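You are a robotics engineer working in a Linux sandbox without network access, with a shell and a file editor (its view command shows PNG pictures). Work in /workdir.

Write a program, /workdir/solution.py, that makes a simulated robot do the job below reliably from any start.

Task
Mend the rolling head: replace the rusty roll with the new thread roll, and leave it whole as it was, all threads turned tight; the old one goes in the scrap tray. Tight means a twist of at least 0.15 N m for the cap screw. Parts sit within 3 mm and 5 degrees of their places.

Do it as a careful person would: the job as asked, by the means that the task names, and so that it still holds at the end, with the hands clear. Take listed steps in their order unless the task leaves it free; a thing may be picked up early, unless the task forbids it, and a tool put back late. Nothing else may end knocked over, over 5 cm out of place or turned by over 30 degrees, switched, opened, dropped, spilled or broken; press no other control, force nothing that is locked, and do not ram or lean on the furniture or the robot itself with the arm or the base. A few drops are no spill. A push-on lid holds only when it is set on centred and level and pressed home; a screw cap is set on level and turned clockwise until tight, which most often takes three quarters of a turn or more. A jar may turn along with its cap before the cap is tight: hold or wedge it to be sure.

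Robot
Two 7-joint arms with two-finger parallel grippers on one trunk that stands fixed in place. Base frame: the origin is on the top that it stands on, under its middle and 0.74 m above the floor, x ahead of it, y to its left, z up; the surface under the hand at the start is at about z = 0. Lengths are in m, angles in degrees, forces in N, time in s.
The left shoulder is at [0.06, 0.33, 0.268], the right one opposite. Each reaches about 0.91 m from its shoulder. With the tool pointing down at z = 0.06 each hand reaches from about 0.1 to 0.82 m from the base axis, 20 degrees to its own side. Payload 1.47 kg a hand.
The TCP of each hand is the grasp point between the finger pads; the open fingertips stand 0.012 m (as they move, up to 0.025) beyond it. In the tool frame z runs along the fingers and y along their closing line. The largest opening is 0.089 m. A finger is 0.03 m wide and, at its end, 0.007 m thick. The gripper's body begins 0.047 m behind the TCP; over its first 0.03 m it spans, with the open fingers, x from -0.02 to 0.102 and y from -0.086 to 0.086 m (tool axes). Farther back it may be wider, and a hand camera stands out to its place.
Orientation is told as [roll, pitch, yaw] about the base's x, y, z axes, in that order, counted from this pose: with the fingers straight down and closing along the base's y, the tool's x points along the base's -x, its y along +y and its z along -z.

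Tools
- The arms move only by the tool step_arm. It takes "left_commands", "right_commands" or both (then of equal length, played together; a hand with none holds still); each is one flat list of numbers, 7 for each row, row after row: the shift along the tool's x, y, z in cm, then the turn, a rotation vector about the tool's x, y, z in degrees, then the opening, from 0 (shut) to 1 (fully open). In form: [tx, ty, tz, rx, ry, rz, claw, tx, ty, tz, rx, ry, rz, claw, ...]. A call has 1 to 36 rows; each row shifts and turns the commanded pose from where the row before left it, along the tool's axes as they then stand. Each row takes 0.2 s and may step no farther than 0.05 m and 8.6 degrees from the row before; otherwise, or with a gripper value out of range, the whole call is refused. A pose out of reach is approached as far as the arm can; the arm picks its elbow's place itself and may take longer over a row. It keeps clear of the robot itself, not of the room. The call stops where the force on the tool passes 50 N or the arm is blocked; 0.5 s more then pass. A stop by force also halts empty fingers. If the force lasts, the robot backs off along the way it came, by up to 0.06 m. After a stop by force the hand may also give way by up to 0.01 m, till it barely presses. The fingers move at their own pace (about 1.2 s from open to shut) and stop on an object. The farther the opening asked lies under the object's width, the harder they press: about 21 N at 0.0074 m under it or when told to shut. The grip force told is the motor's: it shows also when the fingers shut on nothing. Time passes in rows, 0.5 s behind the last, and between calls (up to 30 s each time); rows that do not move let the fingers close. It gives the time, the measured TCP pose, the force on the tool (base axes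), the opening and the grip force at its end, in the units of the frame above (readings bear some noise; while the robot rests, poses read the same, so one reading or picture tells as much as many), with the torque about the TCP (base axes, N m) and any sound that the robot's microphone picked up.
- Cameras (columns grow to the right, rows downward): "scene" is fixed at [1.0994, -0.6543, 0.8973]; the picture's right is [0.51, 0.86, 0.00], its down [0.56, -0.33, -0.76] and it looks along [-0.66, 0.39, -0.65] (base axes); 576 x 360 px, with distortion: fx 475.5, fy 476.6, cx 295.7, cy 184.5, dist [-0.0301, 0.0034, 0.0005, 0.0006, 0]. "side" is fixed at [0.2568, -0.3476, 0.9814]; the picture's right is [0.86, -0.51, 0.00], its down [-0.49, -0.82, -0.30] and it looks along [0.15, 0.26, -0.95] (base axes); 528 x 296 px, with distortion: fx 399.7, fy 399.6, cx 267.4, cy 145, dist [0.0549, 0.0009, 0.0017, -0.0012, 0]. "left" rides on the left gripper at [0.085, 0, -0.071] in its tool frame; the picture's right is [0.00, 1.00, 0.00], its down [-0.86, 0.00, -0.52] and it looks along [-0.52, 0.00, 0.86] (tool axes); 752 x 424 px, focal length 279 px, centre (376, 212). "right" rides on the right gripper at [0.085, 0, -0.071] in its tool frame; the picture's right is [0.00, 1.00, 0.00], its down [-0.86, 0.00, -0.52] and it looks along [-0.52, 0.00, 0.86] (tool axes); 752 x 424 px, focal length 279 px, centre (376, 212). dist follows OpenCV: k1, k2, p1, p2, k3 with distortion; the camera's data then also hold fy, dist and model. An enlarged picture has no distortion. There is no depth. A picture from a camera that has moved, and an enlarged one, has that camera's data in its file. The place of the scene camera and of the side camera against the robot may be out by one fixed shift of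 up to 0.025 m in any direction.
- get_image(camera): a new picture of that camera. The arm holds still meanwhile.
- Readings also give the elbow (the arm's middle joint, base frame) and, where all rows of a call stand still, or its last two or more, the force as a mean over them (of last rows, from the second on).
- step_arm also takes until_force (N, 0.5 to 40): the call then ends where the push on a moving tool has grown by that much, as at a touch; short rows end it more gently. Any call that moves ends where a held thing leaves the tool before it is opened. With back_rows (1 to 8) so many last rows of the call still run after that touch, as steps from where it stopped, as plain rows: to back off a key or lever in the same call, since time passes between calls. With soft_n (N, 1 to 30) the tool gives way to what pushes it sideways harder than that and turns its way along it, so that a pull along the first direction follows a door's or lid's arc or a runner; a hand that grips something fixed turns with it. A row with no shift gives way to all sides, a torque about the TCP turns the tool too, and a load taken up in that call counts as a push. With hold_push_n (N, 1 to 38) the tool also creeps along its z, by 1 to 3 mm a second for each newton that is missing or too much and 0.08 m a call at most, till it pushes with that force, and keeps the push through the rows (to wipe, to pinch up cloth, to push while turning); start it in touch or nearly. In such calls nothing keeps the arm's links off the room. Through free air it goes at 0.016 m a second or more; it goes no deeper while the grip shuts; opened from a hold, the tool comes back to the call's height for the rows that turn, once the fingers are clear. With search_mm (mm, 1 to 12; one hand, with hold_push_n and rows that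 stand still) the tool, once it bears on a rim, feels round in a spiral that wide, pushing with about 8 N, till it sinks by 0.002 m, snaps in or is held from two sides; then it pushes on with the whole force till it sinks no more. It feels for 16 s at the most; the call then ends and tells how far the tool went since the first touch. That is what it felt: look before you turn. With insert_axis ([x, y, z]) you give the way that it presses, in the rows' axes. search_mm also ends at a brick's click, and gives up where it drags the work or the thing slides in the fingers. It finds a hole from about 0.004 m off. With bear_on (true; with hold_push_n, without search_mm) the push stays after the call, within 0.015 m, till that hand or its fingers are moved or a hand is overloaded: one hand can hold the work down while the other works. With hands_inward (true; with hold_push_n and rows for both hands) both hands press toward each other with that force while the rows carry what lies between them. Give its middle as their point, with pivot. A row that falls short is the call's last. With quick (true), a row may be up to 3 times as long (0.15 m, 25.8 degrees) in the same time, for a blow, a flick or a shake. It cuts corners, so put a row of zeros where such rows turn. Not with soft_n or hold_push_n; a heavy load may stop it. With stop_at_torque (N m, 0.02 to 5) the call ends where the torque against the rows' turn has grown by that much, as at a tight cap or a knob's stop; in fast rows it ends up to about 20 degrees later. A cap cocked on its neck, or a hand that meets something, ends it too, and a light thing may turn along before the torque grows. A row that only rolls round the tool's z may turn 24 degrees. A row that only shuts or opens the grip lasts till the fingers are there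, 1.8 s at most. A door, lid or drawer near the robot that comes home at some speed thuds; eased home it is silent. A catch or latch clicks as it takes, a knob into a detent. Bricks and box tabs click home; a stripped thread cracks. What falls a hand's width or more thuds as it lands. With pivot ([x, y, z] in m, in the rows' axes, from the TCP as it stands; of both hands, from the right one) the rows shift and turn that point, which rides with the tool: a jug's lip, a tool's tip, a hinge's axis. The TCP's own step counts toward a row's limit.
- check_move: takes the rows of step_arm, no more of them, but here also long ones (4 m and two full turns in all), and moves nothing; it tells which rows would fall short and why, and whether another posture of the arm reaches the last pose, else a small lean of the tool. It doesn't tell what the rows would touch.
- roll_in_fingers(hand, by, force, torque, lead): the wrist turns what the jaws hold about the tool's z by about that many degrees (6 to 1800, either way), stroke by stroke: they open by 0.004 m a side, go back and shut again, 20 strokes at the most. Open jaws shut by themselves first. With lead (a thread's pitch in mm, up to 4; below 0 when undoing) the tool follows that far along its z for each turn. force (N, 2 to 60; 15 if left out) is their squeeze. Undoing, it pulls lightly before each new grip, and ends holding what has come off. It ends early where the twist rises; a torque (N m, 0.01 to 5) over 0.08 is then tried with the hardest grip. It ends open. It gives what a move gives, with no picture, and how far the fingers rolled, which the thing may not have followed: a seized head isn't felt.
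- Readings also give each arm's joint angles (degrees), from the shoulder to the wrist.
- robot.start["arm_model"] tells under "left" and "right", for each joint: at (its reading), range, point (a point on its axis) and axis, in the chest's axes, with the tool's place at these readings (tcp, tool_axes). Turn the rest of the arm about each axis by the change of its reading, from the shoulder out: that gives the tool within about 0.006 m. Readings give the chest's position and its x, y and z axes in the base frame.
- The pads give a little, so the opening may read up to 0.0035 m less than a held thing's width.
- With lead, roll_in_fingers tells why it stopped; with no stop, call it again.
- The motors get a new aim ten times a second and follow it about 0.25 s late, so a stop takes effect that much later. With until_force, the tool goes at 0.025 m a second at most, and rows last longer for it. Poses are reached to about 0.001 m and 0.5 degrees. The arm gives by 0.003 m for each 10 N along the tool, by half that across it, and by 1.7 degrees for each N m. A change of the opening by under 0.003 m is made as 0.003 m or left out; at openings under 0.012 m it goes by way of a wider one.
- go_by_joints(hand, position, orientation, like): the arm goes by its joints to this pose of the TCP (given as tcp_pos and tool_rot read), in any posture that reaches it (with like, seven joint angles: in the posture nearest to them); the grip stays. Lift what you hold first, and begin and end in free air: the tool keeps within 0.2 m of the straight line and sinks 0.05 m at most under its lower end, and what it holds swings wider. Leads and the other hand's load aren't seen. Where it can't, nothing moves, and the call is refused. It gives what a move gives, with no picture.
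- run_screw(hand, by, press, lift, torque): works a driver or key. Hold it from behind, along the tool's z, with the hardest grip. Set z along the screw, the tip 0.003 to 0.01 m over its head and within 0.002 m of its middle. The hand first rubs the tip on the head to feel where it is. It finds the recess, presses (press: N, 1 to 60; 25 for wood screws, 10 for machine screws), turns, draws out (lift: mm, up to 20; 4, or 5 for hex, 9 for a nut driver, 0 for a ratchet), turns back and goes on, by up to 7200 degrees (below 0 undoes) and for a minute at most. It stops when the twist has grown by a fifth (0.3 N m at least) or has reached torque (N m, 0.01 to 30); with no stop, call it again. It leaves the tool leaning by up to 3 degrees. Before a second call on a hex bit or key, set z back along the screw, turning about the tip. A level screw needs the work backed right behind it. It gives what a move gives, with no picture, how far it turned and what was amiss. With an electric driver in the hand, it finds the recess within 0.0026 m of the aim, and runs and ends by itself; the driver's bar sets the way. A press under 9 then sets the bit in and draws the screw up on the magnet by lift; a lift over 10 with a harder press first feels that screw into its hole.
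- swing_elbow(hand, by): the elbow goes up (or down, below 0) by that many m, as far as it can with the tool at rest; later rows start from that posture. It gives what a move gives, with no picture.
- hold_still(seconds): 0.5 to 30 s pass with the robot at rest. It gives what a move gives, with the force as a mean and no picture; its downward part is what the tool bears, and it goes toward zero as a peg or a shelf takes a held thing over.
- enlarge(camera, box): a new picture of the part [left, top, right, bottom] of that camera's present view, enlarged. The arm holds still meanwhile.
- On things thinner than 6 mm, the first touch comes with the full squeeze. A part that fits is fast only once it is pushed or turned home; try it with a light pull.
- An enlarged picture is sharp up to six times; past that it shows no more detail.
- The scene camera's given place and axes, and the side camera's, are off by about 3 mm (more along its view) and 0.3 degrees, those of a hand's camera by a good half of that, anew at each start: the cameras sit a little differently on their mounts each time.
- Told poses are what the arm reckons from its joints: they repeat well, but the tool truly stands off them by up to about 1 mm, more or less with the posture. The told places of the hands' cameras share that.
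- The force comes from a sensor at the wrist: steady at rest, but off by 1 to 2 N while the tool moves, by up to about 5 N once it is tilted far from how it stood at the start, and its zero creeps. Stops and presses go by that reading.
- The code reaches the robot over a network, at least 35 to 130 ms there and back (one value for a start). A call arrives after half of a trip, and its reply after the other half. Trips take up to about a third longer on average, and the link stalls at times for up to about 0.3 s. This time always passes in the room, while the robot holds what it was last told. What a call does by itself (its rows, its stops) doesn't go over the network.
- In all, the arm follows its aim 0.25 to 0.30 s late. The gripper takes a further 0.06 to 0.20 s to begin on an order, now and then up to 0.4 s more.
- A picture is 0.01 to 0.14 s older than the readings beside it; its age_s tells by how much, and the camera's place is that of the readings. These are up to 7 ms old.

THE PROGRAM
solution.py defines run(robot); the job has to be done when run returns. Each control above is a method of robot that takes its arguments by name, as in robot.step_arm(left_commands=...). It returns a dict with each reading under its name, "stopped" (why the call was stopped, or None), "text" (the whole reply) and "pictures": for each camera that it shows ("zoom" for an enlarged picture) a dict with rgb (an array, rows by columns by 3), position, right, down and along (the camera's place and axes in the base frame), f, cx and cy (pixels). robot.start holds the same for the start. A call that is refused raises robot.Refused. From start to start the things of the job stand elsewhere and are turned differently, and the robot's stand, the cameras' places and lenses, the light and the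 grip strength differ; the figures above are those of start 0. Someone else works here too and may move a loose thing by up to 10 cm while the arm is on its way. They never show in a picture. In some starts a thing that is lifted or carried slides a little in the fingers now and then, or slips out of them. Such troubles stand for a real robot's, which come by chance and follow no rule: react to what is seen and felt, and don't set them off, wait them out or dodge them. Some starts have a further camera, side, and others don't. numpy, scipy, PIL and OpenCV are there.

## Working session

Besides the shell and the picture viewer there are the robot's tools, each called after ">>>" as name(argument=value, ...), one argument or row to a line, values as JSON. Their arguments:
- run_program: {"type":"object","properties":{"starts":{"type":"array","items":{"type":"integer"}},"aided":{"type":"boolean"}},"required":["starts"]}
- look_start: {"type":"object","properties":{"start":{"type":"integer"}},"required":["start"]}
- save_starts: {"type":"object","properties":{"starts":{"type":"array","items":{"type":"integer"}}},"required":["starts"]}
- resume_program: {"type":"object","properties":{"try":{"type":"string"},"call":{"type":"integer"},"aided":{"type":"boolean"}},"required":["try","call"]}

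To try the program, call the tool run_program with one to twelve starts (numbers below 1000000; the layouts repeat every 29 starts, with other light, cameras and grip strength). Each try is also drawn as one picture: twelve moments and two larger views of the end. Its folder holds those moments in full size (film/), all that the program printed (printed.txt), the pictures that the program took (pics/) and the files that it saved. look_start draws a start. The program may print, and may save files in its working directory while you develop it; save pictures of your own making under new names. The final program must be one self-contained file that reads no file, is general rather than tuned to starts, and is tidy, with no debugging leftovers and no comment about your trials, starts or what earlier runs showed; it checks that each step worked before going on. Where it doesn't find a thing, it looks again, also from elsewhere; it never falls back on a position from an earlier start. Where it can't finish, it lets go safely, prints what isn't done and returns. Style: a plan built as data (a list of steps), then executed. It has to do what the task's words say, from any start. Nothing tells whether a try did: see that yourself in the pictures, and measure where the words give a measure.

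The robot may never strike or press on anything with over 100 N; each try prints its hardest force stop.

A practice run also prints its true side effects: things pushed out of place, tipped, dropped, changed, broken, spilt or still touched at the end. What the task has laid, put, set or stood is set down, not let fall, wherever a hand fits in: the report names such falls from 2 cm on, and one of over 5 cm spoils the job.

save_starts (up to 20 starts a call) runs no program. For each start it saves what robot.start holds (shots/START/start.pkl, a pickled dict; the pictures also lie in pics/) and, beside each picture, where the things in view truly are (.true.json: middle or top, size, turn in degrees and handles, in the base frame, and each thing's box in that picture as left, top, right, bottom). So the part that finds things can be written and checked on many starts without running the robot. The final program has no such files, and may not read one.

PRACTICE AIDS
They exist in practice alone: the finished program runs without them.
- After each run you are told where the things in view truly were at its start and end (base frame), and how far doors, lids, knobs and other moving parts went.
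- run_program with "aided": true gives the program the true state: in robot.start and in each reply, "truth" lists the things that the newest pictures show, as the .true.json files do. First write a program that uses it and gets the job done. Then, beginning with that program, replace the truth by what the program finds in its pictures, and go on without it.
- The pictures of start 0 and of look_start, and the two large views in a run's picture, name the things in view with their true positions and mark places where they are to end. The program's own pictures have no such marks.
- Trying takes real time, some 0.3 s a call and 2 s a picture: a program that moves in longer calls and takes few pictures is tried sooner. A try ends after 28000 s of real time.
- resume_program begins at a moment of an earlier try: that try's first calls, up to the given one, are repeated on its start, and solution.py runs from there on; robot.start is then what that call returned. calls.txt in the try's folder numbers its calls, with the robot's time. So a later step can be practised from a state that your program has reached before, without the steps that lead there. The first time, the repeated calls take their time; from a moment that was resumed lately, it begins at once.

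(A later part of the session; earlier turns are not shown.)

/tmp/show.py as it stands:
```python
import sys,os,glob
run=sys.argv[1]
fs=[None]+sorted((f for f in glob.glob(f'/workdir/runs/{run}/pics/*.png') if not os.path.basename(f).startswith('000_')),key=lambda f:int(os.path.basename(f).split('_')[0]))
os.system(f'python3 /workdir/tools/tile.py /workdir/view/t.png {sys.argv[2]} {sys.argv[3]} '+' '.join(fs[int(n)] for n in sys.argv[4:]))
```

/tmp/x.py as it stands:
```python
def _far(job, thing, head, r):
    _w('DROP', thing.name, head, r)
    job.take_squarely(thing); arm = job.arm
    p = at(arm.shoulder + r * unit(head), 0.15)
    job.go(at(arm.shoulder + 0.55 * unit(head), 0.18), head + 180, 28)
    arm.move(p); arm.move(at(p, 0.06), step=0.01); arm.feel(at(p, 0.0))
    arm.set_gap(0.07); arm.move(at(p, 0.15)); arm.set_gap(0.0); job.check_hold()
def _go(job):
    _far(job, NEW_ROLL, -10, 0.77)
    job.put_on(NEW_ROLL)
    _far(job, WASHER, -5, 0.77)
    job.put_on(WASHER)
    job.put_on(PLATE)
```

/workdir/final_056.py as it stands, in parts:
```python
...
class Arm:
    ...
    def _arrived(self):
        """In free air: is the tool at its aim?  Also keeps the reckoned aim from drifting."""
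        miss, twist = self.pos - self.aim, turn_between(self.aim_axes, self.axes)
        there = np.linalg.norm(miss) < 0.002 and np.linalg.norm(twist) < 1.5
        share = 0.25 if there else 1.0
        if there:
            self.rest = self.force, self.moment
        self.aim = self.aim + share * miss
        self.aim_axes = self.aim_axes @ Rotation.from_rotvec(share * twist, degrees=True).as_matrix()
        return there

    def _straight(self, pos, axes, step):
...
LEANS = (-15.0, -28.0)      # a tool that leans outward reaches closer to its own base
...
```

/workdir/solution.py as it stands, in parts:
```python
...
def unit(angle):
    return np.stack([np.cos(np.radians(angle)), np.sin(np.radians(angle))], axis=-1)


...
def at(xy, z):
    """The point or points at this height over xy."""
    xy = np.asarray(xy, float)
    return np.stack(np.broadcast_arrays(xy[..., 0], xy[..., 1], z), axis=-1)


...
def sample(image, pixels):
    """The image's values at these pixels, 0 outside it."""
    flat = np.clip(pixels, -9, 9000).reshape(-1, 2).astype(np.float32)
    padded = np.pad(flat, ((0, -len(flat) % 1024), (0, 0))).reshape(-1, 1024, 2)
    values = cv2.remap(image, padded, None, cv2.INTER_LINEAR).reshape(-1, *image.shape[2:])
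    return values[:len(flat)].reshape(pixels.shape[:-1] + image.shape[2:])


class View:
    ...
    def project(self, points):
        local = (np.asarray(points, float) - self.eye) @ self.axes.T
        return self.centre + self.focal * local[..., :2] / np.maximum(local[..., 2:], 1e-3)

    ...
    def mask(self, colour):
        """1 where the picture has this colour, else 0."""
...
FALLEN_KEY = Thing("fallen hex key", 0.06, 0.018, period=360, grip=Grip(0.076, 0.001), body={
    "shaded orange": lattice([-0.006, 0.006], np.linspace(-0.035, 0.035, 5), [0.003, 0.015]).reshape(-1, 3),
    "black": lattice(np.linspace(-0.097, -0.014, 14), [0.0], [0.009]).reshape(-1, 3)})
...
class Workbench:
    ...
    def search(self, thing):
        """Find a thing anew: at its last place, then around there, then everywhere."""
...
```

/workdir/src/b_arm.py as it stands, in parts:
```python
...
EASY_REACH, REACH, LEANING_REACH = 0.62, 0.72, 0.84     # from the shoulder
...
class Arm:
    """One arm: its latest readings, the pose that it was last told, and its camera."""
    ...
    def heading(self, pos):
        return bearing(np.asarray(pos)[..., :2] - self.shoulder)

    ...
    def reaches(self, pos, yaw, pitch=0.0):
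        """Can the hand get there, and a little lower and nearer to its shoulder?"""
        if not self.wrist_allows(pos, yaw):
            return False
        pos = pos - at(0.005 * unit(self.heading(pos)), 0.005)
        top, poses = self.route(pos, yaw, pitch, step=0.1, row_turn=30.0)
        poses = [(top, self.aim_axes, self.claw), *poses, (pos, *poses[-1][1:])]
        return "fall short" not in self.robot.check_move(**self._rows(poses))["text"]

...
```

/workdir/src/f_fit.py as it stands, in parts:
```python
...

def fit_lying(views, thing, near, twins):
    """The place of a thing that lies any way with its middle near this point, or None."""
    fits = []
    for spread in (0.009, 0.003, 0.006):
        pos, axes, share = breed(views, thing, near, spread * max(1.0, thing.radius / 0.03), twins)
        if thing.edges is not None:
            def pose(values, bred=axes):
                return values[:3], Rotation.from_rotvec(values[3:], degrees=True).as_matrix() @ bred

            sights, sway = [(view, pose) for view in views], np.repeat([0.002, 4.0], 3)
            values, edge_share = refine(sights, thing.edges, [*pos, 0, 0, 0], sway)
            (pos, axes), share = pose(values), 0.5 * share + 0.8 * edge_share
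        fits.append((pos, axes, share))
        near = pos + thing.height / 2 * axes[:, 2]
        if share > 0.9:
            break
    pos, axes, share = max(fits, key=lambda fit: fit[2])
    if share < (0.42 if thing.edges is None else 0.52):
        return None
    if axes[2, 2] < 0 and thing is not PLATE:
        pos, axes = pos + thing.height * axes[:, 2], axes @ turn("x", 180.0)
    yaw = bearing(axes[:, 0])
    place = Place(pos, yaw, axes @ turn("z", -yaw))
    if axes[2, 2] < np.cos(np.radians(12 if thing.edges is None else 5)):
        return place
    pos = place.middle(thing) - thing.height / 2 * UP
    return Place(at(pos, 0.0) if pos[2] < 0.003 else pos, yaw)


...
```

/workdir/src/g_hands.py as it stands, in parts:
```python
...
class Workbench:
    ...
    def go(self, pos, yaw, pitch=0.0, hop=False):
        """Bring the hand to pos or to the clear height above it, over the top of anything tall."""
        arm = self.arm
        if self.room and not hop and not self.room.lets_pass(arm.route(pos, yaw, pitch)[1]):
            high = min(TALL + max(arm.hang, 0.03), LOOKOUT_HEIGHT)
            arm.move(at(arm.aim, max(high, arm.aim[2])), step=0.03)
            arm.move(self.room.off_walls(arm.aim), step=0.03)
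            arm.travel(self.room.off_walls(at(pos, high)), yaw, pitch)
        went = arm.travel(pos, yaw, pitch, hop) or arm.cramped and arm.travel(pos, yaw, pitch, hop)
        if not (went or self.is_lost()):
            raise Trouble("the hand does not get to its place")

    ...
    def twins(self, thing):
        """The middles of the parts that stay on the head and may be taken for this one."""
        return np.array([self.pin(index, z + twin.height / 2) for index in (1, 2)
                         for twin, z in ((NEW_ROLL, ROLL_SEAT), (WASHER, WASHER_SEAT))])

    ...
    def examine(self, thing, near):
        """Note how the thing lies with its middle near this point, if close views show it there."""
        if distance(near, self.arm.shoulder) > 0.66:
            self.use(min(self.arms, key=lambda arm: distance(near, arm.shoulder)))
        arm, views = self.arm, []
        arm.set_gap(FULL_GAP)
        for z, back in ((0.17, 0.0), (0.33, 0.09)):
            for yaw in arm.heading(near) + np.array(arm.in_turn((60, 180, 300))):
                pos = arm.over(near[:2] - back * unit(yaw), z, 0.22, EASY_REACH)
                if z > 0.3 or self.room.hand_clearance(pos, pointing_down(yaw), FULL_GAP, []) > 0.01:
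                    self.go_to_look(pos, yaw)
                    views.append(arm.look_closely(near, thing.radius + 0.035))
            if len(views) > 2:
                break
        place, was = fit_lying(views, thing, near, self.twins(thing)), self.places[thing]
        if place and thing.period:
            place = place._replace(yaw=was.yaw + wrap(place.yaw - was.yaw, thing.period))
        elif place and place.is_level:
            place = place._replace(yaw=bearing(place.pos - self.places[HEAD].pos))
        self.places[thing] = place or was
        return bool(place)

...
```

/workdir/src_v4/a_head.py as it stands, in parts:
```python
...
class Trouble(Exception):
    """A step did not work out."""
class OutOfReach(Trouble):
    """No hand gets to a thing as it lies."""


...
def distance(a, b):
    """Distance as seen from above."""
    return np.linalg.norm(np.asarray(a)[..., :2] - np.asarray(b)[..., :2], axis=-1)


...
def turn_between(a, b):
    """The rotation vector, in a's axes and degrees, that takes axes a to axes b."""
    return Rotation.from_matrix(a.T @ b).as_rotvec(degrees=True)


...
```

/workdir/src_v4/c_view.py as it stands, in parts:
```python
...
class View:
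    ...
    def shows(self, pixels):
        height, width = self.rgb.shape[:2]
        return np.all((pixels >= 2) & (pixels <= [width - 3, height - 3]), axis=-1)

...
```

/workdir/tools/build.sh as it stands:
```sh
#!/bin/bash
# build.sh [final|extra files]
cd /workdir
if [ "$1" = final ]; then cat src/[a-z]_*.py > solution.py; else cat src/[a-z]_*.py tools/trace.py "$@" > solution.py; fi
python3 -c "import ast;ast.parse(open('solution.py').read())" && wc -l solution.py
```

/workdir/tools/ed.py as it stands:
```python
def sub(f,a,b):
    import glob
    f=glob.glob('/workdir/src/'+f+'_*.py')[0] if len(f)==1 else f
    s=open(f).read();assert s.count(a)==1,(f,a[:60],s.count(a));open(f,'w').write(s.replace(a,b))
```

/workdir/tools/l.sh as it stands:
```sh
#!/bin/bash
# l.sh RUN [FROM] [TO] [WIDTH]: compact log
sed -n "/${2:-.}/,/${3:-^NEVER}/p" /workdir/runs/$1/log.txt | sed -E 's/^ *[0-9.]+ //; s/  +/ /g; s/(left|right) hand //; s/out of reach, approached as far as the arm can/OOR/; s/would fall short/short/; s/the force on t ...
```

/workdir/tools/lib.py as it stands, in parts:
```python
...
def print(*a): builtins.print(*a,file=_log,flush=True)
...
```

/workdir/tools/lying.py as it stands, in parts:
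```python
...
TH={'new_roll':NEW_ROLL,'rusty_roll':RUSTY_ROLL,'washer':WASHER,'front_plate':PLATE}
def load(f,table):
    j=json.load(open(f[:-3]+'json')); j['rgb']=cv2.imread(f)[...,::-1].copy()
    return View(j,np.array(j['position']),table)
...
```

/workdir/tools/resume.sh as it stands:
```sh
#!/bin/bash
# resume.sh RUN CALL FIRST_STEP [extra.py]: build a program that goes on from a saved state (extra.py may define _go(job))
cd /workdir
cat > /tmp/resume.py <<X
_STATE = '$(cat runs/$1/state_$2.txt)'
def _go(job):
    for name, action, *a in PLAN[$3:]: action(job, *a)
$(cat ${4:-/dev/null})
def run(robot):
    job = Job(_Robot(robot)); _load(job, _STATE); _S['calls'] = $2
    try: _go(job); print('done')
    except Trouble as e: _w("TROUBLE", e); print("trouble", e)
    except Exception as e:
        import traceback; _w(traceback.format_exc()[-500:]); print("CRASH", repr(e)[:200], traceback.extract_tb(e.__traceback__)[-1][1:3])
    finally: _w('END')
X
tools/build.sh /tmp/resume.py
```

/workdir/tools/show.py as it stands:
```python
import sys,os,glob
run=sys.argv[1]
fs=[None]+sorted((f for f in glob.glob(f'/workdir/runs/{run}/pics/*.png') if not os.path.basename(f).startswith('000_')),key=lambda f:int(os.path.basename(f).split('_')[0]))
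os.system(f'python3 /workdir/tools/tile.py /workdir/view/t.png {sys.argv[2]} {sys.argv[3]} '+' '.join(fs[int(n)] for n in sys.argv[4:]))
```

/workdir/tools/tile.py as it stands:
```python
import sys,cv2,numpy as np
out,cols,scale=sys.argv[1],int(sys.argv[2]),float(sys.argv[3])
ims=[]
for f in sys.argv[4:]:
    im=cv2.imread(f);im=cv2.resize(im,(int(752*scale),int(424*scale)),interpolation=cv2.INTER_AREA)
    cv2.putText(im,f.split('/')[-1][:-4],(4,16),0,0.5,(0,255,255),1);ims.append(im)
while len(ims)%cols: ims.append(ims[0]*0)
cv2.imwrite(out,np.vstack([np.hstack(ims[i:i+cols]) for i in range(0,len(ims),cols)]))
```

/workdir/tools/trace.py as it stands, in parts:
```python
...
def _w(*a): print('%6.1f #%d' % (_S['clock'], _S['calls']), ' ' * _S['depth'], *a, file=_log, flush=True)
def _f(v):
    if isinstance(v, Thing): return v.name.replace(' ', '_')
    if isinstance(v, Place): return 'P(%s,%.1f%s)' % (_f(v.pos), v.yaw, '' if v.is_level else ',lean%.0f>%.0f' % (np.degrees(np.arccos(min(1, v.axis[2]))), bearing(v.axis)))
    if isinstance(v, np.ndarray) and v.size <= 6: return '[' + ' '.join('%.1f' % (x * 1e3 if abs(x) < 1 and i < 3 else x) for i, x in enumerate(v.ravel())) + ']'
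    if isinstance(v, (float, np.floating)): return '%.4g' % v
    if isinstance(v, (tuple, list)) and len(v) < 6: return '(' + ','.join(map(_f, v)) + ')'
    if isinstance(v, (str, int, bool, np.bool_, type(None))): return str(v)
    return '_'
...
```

```bash
cd /workdir && cut -c1-112 /tmp/lying.txt | sed -E 's/ +/ /g' | head -42; wc -l /tmp/lying.txt
```

```text
038_start212 new_roll None tot 0.12 col 0.23 edge 0.00
063_start230 new_roll None tot 0.10 col 0.20 edge 0.00
063_start230 new_roll P([70.7 265.7 17.7],26.7,lean72>101) tot 0.29 col 0.58 edge 0.00
063_start230 new_roll P([245.6 -605.7 19.9],-84.3,lean80>-135) tot 0.52 col 1.00 edge 0.03
063_start230 new_roll P([215.0 -576.3 18.8],145.2,lean80>-134) tot 0.53 col 0.98 edge 0.04
063_start230 new_roll P([257.7 -617.6 19.2],175.6,lean79>-135) tot 0.62 col 1.00 edge 0.15
063_start230 new_roll P([234.8 -595.2 18.1],-83.1,lean79>-135) tot 0.71 col 1.00 edge 0.27
042_start237 front_plate P([410.6 -155.2 75.4],44.9,lean11>45) tot 0.56 col 0.66 edge 0.29
037_start203 front_plate P([409.0 -155.4 75.7],45.1,lean11>44) tot 0.63 col 0.78 edge 0.30
040_start95 washer None tot 0.25 col 0.00 edge 0.32
037_start229 washer P([154.1 80.0 0.0],172.5) tot 0.69 col 0.85 edge 0.33
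042_start230 rusty_roll P([234.7 -69.2 3.4],120.3) tot 0.75 col 0.97 edge 0.33
057_start1015 front_plate P([410.5 -155.8 75.3],44.8,lean11>45) tot 0.58 col 0.62 edge 0.34
037_start91 front_plate P([268.4 13.3 75.1],-45.2,lean11>-45) tot 0.64 col 0.72 edge 0.35
042_start239 front_plate P([411.0 -156.1 75.3],45.1,lean11>46) tot 0.68 col 0.80 edge 0.35
042_start237 rusty_roll P([298.5 -25.7 3.3],-33.4) tot 0.74 col 0.92 edge 0.36
057_start1015 rusty_roll P([226.8 -3.8 3.8],25.2) tot 0.77 col 0.96 edge 0.36
037_start203 rusty_roll P([224.2 -3.5 3.2],146.0) tot 0.75 col 0.91 edge 0.37
037_start217 front_plate P([339.8 -84.8 75.2],45.0,lean11>45) tot 0.69 col 0.79 edge 0.37
040_start95 washer None tot 0.30 col 0.00 edge 0.37
037_start95 washer P([337.6 181.4 95.0],89.7,lean30>-165) tot 0.73 col 0.85 edge 0.38
037_start95 washer P([338.1 180.8 95.1],178.1,lean31>-162) tot 0.74 col 0.86 edge 0.38
040_start95 washer None tot 0.31 col 0.00 edge 0.38
042_start242 rusty_roll P([489.8 227.8 3.3],-57.4) tot 0.78 col 0.97 edge 0.38
046_start1001 rusty_roll P([295.7 128.3 43.6],54.4) tot 0.73 col 0.85 edge 0.38
046_start1001 rusty_roll P([479.9 192.3 3.1],-112.7) tot 0.79 col 0.98 edge 0.38
037_start224 rusty_roll P([206.8 -84.0 3.8],2.3) tot 0.80 col 0.97 edge 0.39
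037_start229 front_plate P([268.8 14.0 75.1],-164.7,lean11>-45) tot 0.68 col 0.75 edge 0.39
038_start212 new_roll None tot 0.46 col 0.30 edge 0.39
042_start239 rusty_roll P([265.8 -34.7 3.3],79.6) tot 0.78 col 0.94 edge 0.39
042_start241 rusty_roll P([169.6 94.5 3.1],105.0) tot 0.80 col 0.98 edge 0.39
042_start243 rusty_roll P([391.2 278.4 4.2],-44.7) tot 0.80 col 0.98 edge 0.39
037_start205 rusty_roll P([445.3 287.7 3.7],-90.0) tot 0.78 col 0.92 edge 0.40
037_start211 rusty_roll P([552.0 279.4 0.0],92.4) tot 0.80 col 0.98 edge 0.40
037_start91 rusty_roll P([465.7 160.7 3.6],-61.3) tot 0.79 col 0.94 edge 0.40
037_start95 washer P([339.9 180.4 95.5],-142.2,lean31>-153) tot 0.79 col 0.95 edge 0.40
042_start231 rusty_roll P([459.7 182.3 4.2],-48.0) tot 0.77 col 0.89 edge 0.40
042_start231 washer P([133.4 80.2 0.0],-92.8) tot 0.75 col 0.86 edge 0.40
042_start238 rusty_roll P([315.8 327.2 3.4],-75.4) tot 0.80 col 0.97 edge 0.40
042_start245 rusty_roll P([388.7 154.7 3.2],57.3) tot 0.78 col 0.92 edge 0.40
037_start212 rusty_roll P([168.9 94.9 3.4],132.4) tot 0.82 col 0.97 edge 0.41
037_start95 washer P([338.2 181.8 95.7],-145.3,lean30>-167) tot 0.71 col 0.78 edge 0.41
80 /tmp/lying.txt
```

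```bash
cd /workdir && cat > tools/halo.py <<'E'
import sys; sys.path.insert(0,'tools')
from lying import *
TH['fallen_hex_key']=FALLEN_KEY
res=[]
for run in sorted(glob.glob('runs/0[3-6]*')):
    if not os.path.exists(run+'/log.txt'): continue
    for line in open(run+'/log.txt'):
        m=re.search(r'fit_lying \(([_,]+)\),(\w+),\[([^\]]*)\] -> P\(\[([^\]]*)\],[-\d.]+(?:,lean(\d+)>(-?\d+))?\) q\S+ pic(\d+)',line)
        if not m or m[2] not in TH: continue
        try:
            fs=sorted(glob.glob(run+'/pics/*.png'),key=lambda f:int(os.path.basename(f).split('_')[0]))
            fs=[f for f in fs if not os.path.basename(f).startswith('000')]
            n=m[1].count('_'); k=int(m[7]); fs=fs[k-n:k]
            st=re.search(r"_STATE = '([^']*)'",open(run+'/solution.py').read())
            st=st[1] if st else open(sorted(glob.glob(run+'/state_*'))[0]).read()
            st=pickle.loads(zlib.decompress(base64.b64decode(st)))
            d=st['arms'][0 if st['main']=='left' else 1]
        except Exception: continue
        views=[load(f,d['table_colour']) for f in fs]; thing=TH[m[2]]
        a,b=(float(m[5]),float(m[6])) if m[5] else (0,0)
        mid=np.array([float(x) for x in m[4].split()])/1000+thing.height/2*at(np.sin(np.radians(a))*unit(b),np.cos(np.radians(a)))
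        c=next(iter(thing.body))
        h=np.mean([sample(v.mask(c),v.project(mid+1.5*thing.radius*unit(np.arange(0,360,10))@v.axes[:2])) for v in views])
        res.append((round(float(h),2),run[5:],m[2],m[4]))
for r in sorted(res,reverse=True)[:16]: print(*r)
E
python3 tools/halo.py
```

```text
0.67 063_start230 new_roll 245.6 -605.7 19.9
0.61 063_start230 new_roll 257.7 -617.6 19.2
0.57 063_start230 new_roll 234.8 -595.2 18.1
0.56 063_start230 new_roll 215.0 -576.3 18.8
0.26 063_start230 new_roll 70.7 265.7 17.7
0.14 037_start217 front_plate 339.8 -84.8 75.2
0.12 042_start234 front_plate 339.2 83.6 75.3
0.11 042_start239 front_plate 411.0 -156.1 75.3
0.11 042_start235 front_plate 410.5 -154.5 75.0
0.11 037_start207 front_plate 269.0 14.4 75.0
0.1 037_start212 front_plate 230.3 -149.8 75.5
0.09 042_start241 front_plate 230.1 -149.7 75.3
0.08 042_start242 front_plate 339.5 84.6 75.4
0.08 042_start230 front_plate 410.3 -154.9 75.1
0.08 037_start205 front_plate 340.1 84.7 74.9
0.07 042_start245 front_plate 269.1 14.7 75.4
```

```bash
cd /workdir && python3 - <<'E'
exec(open('tools/ed.py').read())
sub('f', '''def fit_lying(views, thing, near, twins):
''', '''def blending(views, thing, middle):
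    """How much of what lies all round this point has the thing's main colour, as a floor or wall may."""
    colour, ring = next(iter(thing.body)), 1.5 * thing.radius * unit(np.arange(0, 360, 10))
    return np.mean([sample(view.mask(colour), view.project(middle + ring @ view.axes[:2])) for view in views])


def fit_lying(views, thing, near, twins):
''')
sub('f', '''        fits.append((pos, axes, share))
        near = pos + thing.height / 2 * axes[:, 2]
''', '''        near = pos + thing.height / 2 * axes[:, 2]
        fits.append((pos, axes, share - max(0.0, blending(views, thing, near) - 0.2)))
''')
E
awk 'length>110{print FILENAME": "FNR}' src/*.py; tools/resume.sh 042_start230 205 9 /tmp/x.py
```

```text
2120 solution.py
```

>>> resume_program(
  try="042_start230",
  call=205,
)

```text
start 230: the program ran to its end; ended at 799 s after 121 calls; force stops 0; side effects: none; picture: runs/064_start230/film.png
truly, at the start (base frame, m): thread roll middle [0.41, -0.051, 0.013], turned 6.0 degrees; bronze thrust washer middle [0.367, -0.199, 0.073], turned -45.0 degrees; thread roll middle [0.419, -0.185, 0.057], turned -45.0 degrees; bronze thrust washer middle [0.419, -0.185, 0.073], turned -45.0 degrees; thread roll middle [0.381, -0.147, 0.057], turned -45.0 degrees; bronze thrust washer middle [0.381, -0.147, 0.073], turned -45.0 degrees; front plate middle [0.383, -0.182, 0.089], turned -45.0 degrees; cap screw middle [0.367, -0.199, 0.082], turned -45.0 degrees; cap screw middle [0.419, -0.185, 0.082], turned -45.0 degrees; cap screw middle [0.381, -0.147, 0.082], turned -45.0 degrees; rusty roll middle [0.367, -0.199, 0.057], turned -45.0 degrees; scrap tray top [0.234, -0.07, 0.004], turned -68.0 degrees; leaflet middle [0.59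, 0.039, 0.133], turned -43.0 degrees; tee handled hex key middle [0.555, -0.301, 0.058], turned -45.0 degrees; scrap tray middle [0.234, -0.07, 0.015], turned -68.0 degrees
truly, at the end (base frame, m): thread roll middle [0.823, -0.465, 0.013], turned -58.0 degrees; bronze thrust washer middle [0.314, -0.307, 0.003], turned 155.0 degrees; thread roll middle [0.419, -0.185, 0.057], turned -45.0 degrees; bronze thrust washer middle [0.419, -0.185, 0.073], turned -45.0 degrees; thread roll middle [0.381, -0.147, 0.057], turned -45.0 degrees; bronze thrust washer middle [0.381, -0.147, 0.073], turned -45.0 degrees; front plate middle [0.405, -0.151, 0.089], turned -105.0 degrees; cap screw middle [0.381, -0.147, 0.089], turned -52.0 degrees; cap screw middle [0.419, -0.185, 0.089], turned -51.0 degrees; cap screw middle [0.433, -0.133, 0.075], turned -50.0 degrees; rusty roll middle [0.235, -0.069, 0.017], turned 112.0 degrees; scrap tray top [0.234, -0.07, 0.004], turned -68.0 degrees; tee handled hex key middle [0.555, -0.301, 0.058], turned -45.0 degrees; scrap tray middle [0.234, -0.07, 0.015], turned -68.0 degrees; leaflet middle [0.59, 0.039, 0.133], turned -43.0 degrees
trouble the new roll is nowhere to be seen
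```

```bash
cd /workdir && tools/l.sh 064_start230 . NEVER 200 | cut -c1-180 | grep -E "leads|fit_lying|sighting|OOR" | head -20; python3 tools/show.py 064_start230 3 0.55 4 5 6 11 12 13
```

```text
#209 sighting (_),new_roll -> [411.0 -49.6] pic1
#234 sighting (_,_,_,_),new_roll -> None pic7
#234 leads (_,_,_,_),new_roll -> ([826.0 -468.0 5.0],[244.0 -554.0 55.0],[220.0 -564.0 25.0],[798.0 -462.0 45.0]) 
#242 fit_lying (_,_,_),new_roll,[826.0 -468.0 5.0] -> None q0.58 pic10 
#253 fit_lying (_,_,_),new_roll,[244.0 -554.0 55.0] -> None q1.00 pic13 
#261 fit_lying (_,_,_),new_roll,[220.0 -564.0 25.0] -> None q1.00 pic16 
#269 fit_lying (_,_,_),new_roll,[798.0 -462.0 45.0] -> None q0.56 pic19 
#293 sighting new_roll -> None pic27
#293 leads new_roll -> ([840.0 -484.0 5.0],[802.0 -448.0 35.0],[780.0 -430.0 55.0],[422.0 -184.0 25.0]) 
#304 fit_lying (_,_,_),new_roll,[840.0 -484.0 5.0] -> None q0.56 pic30 
#312 fit_lying (_,_,_),new_roll,[802.0 -448.0 35.0] -> None q0.54 pic33 
#319 fit_lying (_,_,_),new_roll,[780.0 -430.0 55.0] -> None q0.53 pic36 
#326 fit_lying (_,_,_),new_roll,[422.0 -184.0 25.0] -> None q0.64 pic39 
```

View /workdir/view/t.png

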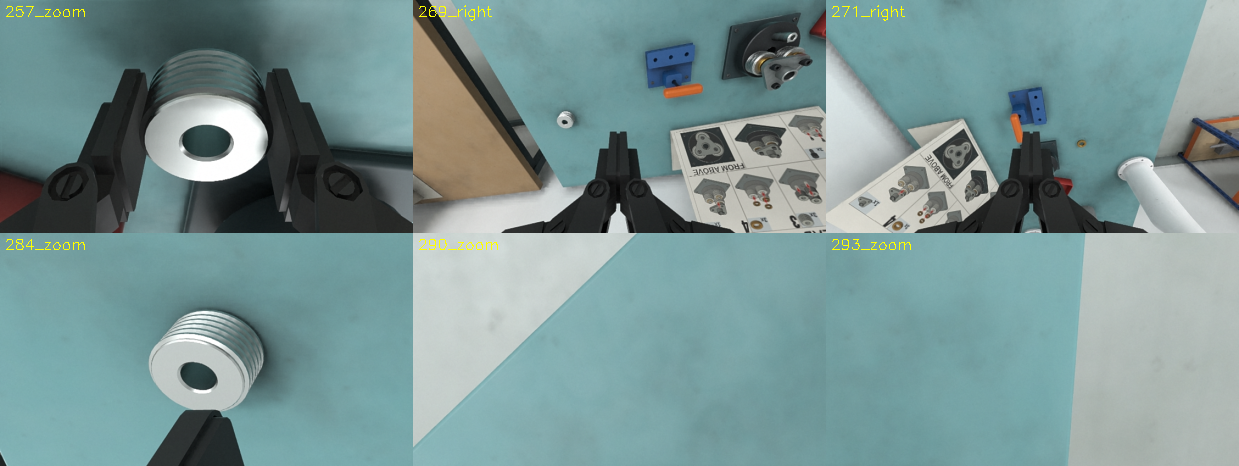

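```bash
cd /workdir && python3 - <<'E'
exec(open('tools/ed.py').read())
sub('g', '''            if len(views) > 2:
                break
        place, was = fit_lying(views, thing, near, self.twins(thing)), self.places[thing]
''', '''            views = [view for view in views if view.shows(view.project(near))]
            if len(views) > 2:
                break
        place, was = views and fit_lying(views, thing, near, self.twins(thing)), self.places[thing]
''')
E
awk 'length>110{print FILENAME": "FNR}' src/*.py; tools/resume.sh 042_start230 205 9 /tmp/x.py
```

```text
2121 solution.py
```

>>> resume_program(
  try="042_start230",
  call=205,
)

```text
start 230: the program ran to its end; ended at 844 s after 225 calls; force stops 0; side effects: none; picture: runs/065_start230/film.png
truly, at the start (base frame, m): thread roll middle [0.41, -0.051, 0.013], turned 6.0 degrees; bronze thrust washer middle [0.367, -0.199, 0.073], turned -45.0 degrees; thread roll middle [0.419, -0.185, 0.057], turned -45.0 degrees; bronze thrust washer middle [0.419, -0.185, 0.073], turned -45.0 degrees; thread roll middle [0.381, -0.147, 0.057], turned -45.0 degrees; bronze thrust washer middle [0.381, -0.147, 0.073], turned -45.0 degrees; front plate middle [0.383, -0.182, 0.089], turned -45.0 degrees; cap screw middle [0.367, -0.199, 0.082], turned -45.0 degrees; cap screw middle [0.419, -0.185, 0.082], turned -45.0 degrees; cap screw middle [0.381, -0.147, 0.082], turned -45.0 degrees; rusty roll middle [0.367, -0.199, 0.057], turned -45.0 degrees; scrap tray top [0.234, -0.07, 0.004], turned -68.0 degrees; leaflet middle [0.59, 0.039, 0.133], turned -43.0 degrees; tee handled hex key middle [0.555, -0.301, 0.058], turned -45.0 degrees; scrap tray middle [0.234, -0.07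, 0.015], turned -68.0 degrees
truly, at the end (base frame, m): thread roll middle [0.367, -0.199, 0.057], turned -3.0 degrees; bronze thrust washer middle [0.836, -0.4, 0.003], turned -95.0 degrees; thread roll middle [0.419, -0.185, 0.057], turned -45.0 degrees; bronze thrust washer middle [0.419, -0.185, 0.073], turned -45.0 degrees; thread roll middle [0.381, -0.147, 0.057], turned -45.0 degrees; bronze thrust washer middle [0.381, -0.147, 0.073], turned -45.0 degrees; front plate middle [0.405, -0.151, 0.089], turned -105.0 degrees; cap screw middle [0.381, -0.147, 0.089], turned -52.0 degrees; cap screw middle [0.419, -0.185, 0.089], turned -51.0 degrees; cap screw middle [0.433, -0.133, 0.075], turned -50.0 degrees; rusty roll middle [0.235, -0.069, 0.017], turned 112.0 degrees; scrap tray top [0.234, -0.07, 0.004], turned -68.0 degrees; tee handled hex key middle [0.555, -0.301, 0.058], turned -45.0 degrees
trouble the hand does not get to its place
```

```bash
cd /workdir && tools/l.sh 065_start230 . NEVER 200 | cut -c1-180 | grep -v -E "check_move|> |sighting|leads" | awk '/DROP washer/{f=1} f' | tail -32
```

```text
#364 DROP washer -5 0.77
#374 feel [313.8 -306.9 26.1] miss [0.6 0.0 -0.2] dF [ 0.1 0.2 -0.1] gap 44.1 elb 0.03
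#376 feel [313.8 -306.9 41.1] miss [0.1 0.4 0.4] dF [ 0.3 0.1 -0.5] gap 29.9 elb 0.04
#382 ! step_arm stopped in row 12 (right hand): touch
#382 feel [827.1 -397.1 0.0] miss [0.4 -0.7 29.2] dF [0.3 0.2 0.9] gap 29.9 elb -0.01
#429 ! step_arm OOR: row 16 (row 16: the arm is stretched; short by 0.017 m and 7.0 degrees)
#430 ! step_arm OOR: row 7 (row 7: the arm is stretched; short by 0.007 m and 0.0 degrees)
#430 TROUBLE the hand does not get to its place
#430 END
```

```bash
cd /workdir && python3 - <<'E'
exec(open('tools/ed.py').read())
sub('b', '''        """Can the hand get there, and a little lower and nearer to its shoulder?"""''',
 '''        """Can the hand get there, and a little farther towards the limits of its reach?"""''')
sub('b', '''        pos = pos - at(0.005 * unit(self.heading(pos)), 0.005)
''', '''        outward = 0.01 if distance(pos, self.shoulder) > EASY_REACH else -0.005
        pos = pos + at(outward * unit(self.heading(pos)), -0.005)
''')
sub('g', '''            raise Trouble("the hand does not get to its place")''', '''            raise OutOfReach("the hand does not get to its place")''')
sub('a', '''    """No hand gets to a thing as it lies."""''', '''    """The hands do not get to a place."""''')
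E
sed -i 's/_far(job, NEW_ROLL, -10, 0.77)/pass/' /tmp/x.py; tools/resume.sh 042_start230 205 9 /tmp/x.py
```

```text
2122 solution.py
```

>>> resume_program(
  try="042_start230",
  call=205,
)

```text
start 230: the program ran to its end; ended at 696 s after 156 calls; force stops 0; side effects: thrust0 is still touched; picture: runs/066_start230/film.png
truly, at the start (base frame, m): thread roll middle [0.41, -0.051, 0.013], turned 6.0 degrees; bronze thrust washer middle [0.367, -0.199, 0.073], turned -45.0 degrees; thread roll middle [0.419, -0.185, 0.057], turned -45.0 degrees; bronze thrust washer middle [0.419, -0.185, 0.073], turned -45.0 degrees; thread roll middle [0.381, -0.147, 0.057], turned -45.0 degrees; bronze thrust washer middle [0.381, -0.147, 0.073], turned -45.0 degrees; front plate middle [0.383, -0.182, 0.089], turned -45.0 degrees; cap screw middle [0.367, -0.199, 0.082], turned -45.0 degrees; cap screw middle [0.419, -0.185, 0.082], turned -45.0 degrees; cap screw middle [0.381, -0.147, 0.082], turned -45.0 degrees; rusty roll middle [0.367, -0.199, 0.057], turned -45.0 degrees; scrap tray top [0.234, -0.07, 0.004], turned -68.0 degrees; leaflet middle [0.59, 0.039, 0.133], turned -43.0 degrees; tee handled hex key middle [0.555, -0.301, 0.058], turned -45.0 degrees; scrap tray middle [0.234, -0.07, 0.015], turned -68.0 degrees
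truly, at the end (base frame, m): thread roll middle [0.367, -0.199, 0.057], turned -2.0 degrees; bronze thrust washer middle [0.673, -0.405, 0.143], turned -82.0 degrees; thread roll middle [0.419, -0.185, 0.057], turned -45.0 degrees; bronze thrust washer middle [0.419, -0.185, 0.073], turned -45.0 degrees; thread roll middle [0.381, -0.147, 0.057], turned -45.0 degrees; bronze thrust washer middle [0.381, -0.147, 0.073], turned -45.0 degrees; front plate middle [0.405, -0.151, 0.089], turned -105.0 degrees; cap screw middle [0.381, -0.147, 0.089], turned -52.0 degrees; cap screw middle [0.419, -0.185, 0.089], turned -51.0 degrees; cap screw middle [0.433, -0.133, 0.075], turned -50.0 degrees; rusty roll middle [0.235, -0.069, 0.017], turned 112.0 degrees; scrap tray top [0.234, -0.07, 0.004], turned -68.0 degrees; tee handled hex key middle [0.555, -0.301, 0.058], turned -45.0 degrees
trouble the hand does not get to its place
```

```bash
cd /workdir && tools/l.sh 066_start230 . NEVER 200 | cut -c1-180 | grep -v -E "check_move|sighting|leads" | awk '/DROP washer/{f=1} f' | tail -22
```

```text
#233 choose_grip washer -> (65.4,0) 
#238 fit_standing washer,[314.0 -308.0 0.0],0.008 -> P([314.4 -307.0 -0.0],0.0) q0.92 pic8 
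#241 feel [314.4 -307.0 26.1] miss [0.2 -0.5 0.3] dF [ 0.3 -0.1 0.1] gap 44.4 elb 0.01
#242 grasp washer,65.4,0,0.044 -> True 
#243 feel [314.4 -307.0 41.1] miss [-0.3 -0.2 0.8] dF [ 0.4 -0.2 -0.3] gap 29.9 elb 0.01
#243 lift P([314.4 -307.0 -0.0],65.4),65.4 -> True 
#244 measure -> True washer [-1.1 -0.0 21.1 0.0 -0.0] q0.97 pic9
#249 ! step_arm stopped in row 12 (right hand): touch
#249 feel [827.1 -397.1 0.0] miss [0.9 -0.1 29.3] dF [ 0.4 -0.1 0.8] gap 29.9 elb 0.01
#276 fit_lying (_,_,_,_),washer,[840.0 -398.0 5.0] -> P([837.8 -398.5 0.0],-36.3) q0.85 pic19 
#300 choose_grip washer -> (175,28) 
#326 fit_lying (_,_,_,_),washer,[840.0 -400.0 5.0] -> P([837.3 -398.8 0.0],43.6) q0.87 pic30 
#350 choose_grip washer -> (174.9,28) 
#354 feel [834.8 -398.6 30.2] miss [-0.3 0.3 -0.4] dF [-0.1 -0.1 0.1] gap 43.5 elb 0.02
#355 grasp washer,174.9,28,0.044 -> True 
#356 feel [834.8 -398.6 45.2] miss [-0.2 0.5 -0.1] dF [-0.1 -0.1 -0.3] gap 29.9 elb 0.02
#356 lift P([837.3 -398.8 0.0],-26.3),174.9 -> True 
#357 measure -> True washer [-9.0 -0.1 22.5 -28.0 -0.0] q0.83 pic31
#357 > set_aside 
#357 > try_to_set_down [674.0 -402.0 0.0]
#361 TROUBLE the hand does not get to its place
#361 END
```

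```bash
cd /workdir && tail -6 runs/066_start230/log.txt | cut -c1-250; tail -6 runs/066_start230/calls.txt; sed -n 19,45p tools/trace.py | cut -c1-260
```

```text
 691.2 #357   measure  -> True washer [-9.0 -0.1 22.5 -28.0 -0.0] q0.83 pic31
 691.2 #357  try_to_take  -> True 
 691.2 #357  > set_aside 
 691.2 #357   > try_to_set_down [674.0 -402.0 0.0]
 695.6 #361  TROUBLE the hand does not get to its place
 695.6 #361  END
356 691.2 s step_arm
357 691.3 s enlarge
358 691.5 s check_move
359 693.7 s step_arm
360 694.7 s step_arm
361 695.6 s step_arm
class _Robot:
    def __init__(s, r): s._r = r; s.start = r.start; s.Refused = r.Refused
    def __getattr__(s, name):
        def call(**k):
            _S['calls'] += 1
            rep = getattr(s._r, name)(**k)
            _S['clock'] = rep.get('clock', _S['clock'])
            if rep.get('pictures') and name in ('get_image', 'enlarge'): _S['pics'] += 1; _S['truth'] = rep.get('truth', [])
            if 'left the tool' in str(rep.get('stopped')): _S['lost'] = 8
            if name in ('get_image', 'enlarge') and _S.get('lost'):
                _S['lost'] -= 1
                for t in _S['truth']:
                    if 'centre' in t and _S.get('held', '#') in t['name']: _w('truth', t['name'][:12], _f(np.array(t['centre'])), 'tilt', t['tilt'], 'pic%d' % _S['pics'])
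            extra = [l for l in rep['text'].split('\n') if l and not l.startswith(('left_', 'right_', 'chest', 'clock')) and 'joints allow' not in l and 'in reach' not in l and 'stops so far' not in l]
            if name == 'swing_elbow': _w('! swing_elbow')
            if name in ('step_arm', 'check_move') and (extra or rep.get('stopped')): _w('!', name, ' | '.join(extra)[:170])
            return rep
        return call
def _wrap(owner, name, enter=False, more=None):
    fn = getattr(owner, name) if owner else globals()[name]
    def g(*a, **k):
        args = '' if name in ('twist', 'measure', 'fit_head', 'fit_rise') else ','.join(x for x in map(_f, a) if x != '_')
        if enter: _w('>', name, args)
        _S['depth'] += 1
        try: r = fn(*a, **k)
        finally: _S['depth'] -= 1
        if not enter or r is not None: _w(name, '' if enter else args, '->', _f(r), more(r, *a) if more else '')
```

```bash
cd /workdir && cat >> tools/trace.py <<'E'
_arr = Arm._arrived
def _arrived(self):
    miss, tw = self.pos - self.aim, turn_between(self.aim_axes, self.axes)
    ok = _arr(self)
    if not ok: _w('! not there', _f(self.pos), 'miss', _f(miss), 'twist', tw.round(1), 'elbow', _f(self.elbow))
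    return ok
Arm._arrived = _arrived
E
tools/resume.sh 042_start230 205 9 /tmp/x.py
```

```text
2129 solution.py
```

>>> resume_program(
  try="042_start230",
  call=205,
)

```text
start 230: the program ran to its end; ended at 777 s after 209 calls; force stops 0; side effects: none; picture: runs/067_start230/film.png
truly, at the start (base frame, m): thread roll middle [0.41, -0.051, 0.013], turned 6.0 degrees; bronze thrust washer middle [0.367, -0.199, 0.073], turned -45.0 degrees; thread roll middle [0.419, -0.185, 0.057], turned -45.0 degrees; bronze thrust washer middle [0.419, -0.185, 0.073], turned -45.0 degrees; thread roll middle [0.381, -0.147, 0.057], turned -45.0 degrees; bronze thrust washer middle [0.381, -0.147, 0.073], turned -45.0 degrees; front plate middle [0.383, -0.182, 0.089], turned -45.0 degrees; cap screw middle [0.367, -0.199, 0.082], turned -45.0 degrees; cap screw middle [0.419, -0.185, 0.082], turned -45.0 degrees; cap screw middle [0.381, -0.147, 0.082], turned -45.0 degrees; rusty roll middle [0.367, -0.199, 0.057], turned -45.0 degrees; scrap tray top [0.234, -0.07, 0.004], turned -68.0 degrees; leaflet middle [0.59, 0.039, 0.133], turned -43.0 degrees; tee handled hex key middle [0.555, -0.301, 0.058], turned -45.0 degrees; scrap tray middle [0.234, -0.07, 0.015], turned -68.0 degrees
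truly, at the end (base frame, m): thread roll middle [0.367, -0.199, 0.057], turned -2.0 degrees; bronze thrust washer middle [0.367, -0.199, 0.073], turned 15.0 degrees; thread roll middle [0.419, -0.185, 0.057], turned -45.0 degrees; bronze thrust washer middle [0.419, -0.185, 0.073], turned -45.0 degrees; thread roll middle [0.381, -0.147, 0.057], turned -45.0 degrees; bronze thrust washer middle [0.381, -0.147, 0.073], turned -45.0 degrees; front plate middle [0.384, -0.182, 0.089], turned -45.0 degrees; cap screw middle [0.367, -0.199, 0.089], turned 8.0 degrees; cap screw middle [0.419, -0.185, 0.089], turned 9.0 degrees; cap screw middle [0.381, -0.147, 0.089], turned 10.0 degrees; rusty roll middle [0.235, -0.069, 0.017], turned 112.0 degrees; scrap tray top [0.234, -0.07, 0.004], turned -68.0 degrees; tee handled hex key middle [0.555, -0.301, 0.058], turned -45.0 degrees; scrap tray middle [0.234, -0.07, 0.015], turned -68.0 degrees; leaflet middle [0.59, 0.039, 0.133], turned -43.0 degrees
done
```

```bash
cd /workdir && grep -E "not there|OOR|out of reach|grasp" runs/067_start230/log.txt | grep -v check_move | cut -c1-190
```

```text
 501.3 #215   grasp new_roll,233.5,0,0.06 -> True 
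 533.9 #241   grasp washer,65.4,0,0.044 -> True 
 540.8 #245  ! not there [607.9 -378.7 181.9] miss [-0.0 -0.8 1.9] twist [-0.3  0.2 -0.2] elbow [132.9 -334.0 557.2]
 701.3 #355   grasp washer,175,28,0.044 -> True 
 727.7 #377   grasp washer,174,0,0.044 -> True 
 753.1 #399   grasp front_plate,225.3,-11.06,0.033 -> True 
```

```bash
cd /workdir && python3 - <<'E'
exec(open('tools/ed.py').read())
sub('b', '''        """In free air: is the tool at its aim?  Also keeps the reckoned aim from drifting."""''',
'''        """In free air: is the tool about at its aim?  Also keeps the reckoned aim from drifting."""''')
sub('b', '''        there = np.linalg.norm(miss) < 0.002 and np.linalg.norm(twist) < 1.5
        share = 0.25 if there else 1.0
        if there:
''', '''        off = max(np.linalg.norm(miss) / 0.002, np.linalg.norm(twist) / 1.5)
        share = 0.25 if off < 1 else 1.0
        if off < 1:
''')
sub('b', '''        return there
''', '''        return off < 2
''')
E
tools/build.sh; cat tools/stat.sh | head -20
```

```text
2106 solution.py
#!/bin/bash
# stat.sh RUNPREFIX: counts of notable events
cd /workdir/runs
for d in $1*; do echo -n "${d#*start}:"; for k in "left the tool" detour "passed its limit" "was blocked" "out of reach" "try_to_take -> False" "try_key -> False" "measure *-> False" "> drag" "spin *-> stiff"; do echo -n " $(grep -c "$k" $d/log.txt)"; done; echo " | tries: key $(grep -c '> try_key' $d/log.txt) spin $(grep -c '> spin' $d/log.txt) lower $(grep -c ' lower ' $d/log.txt) search $(grep -c '> search' $d/log.txt)"; done
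```

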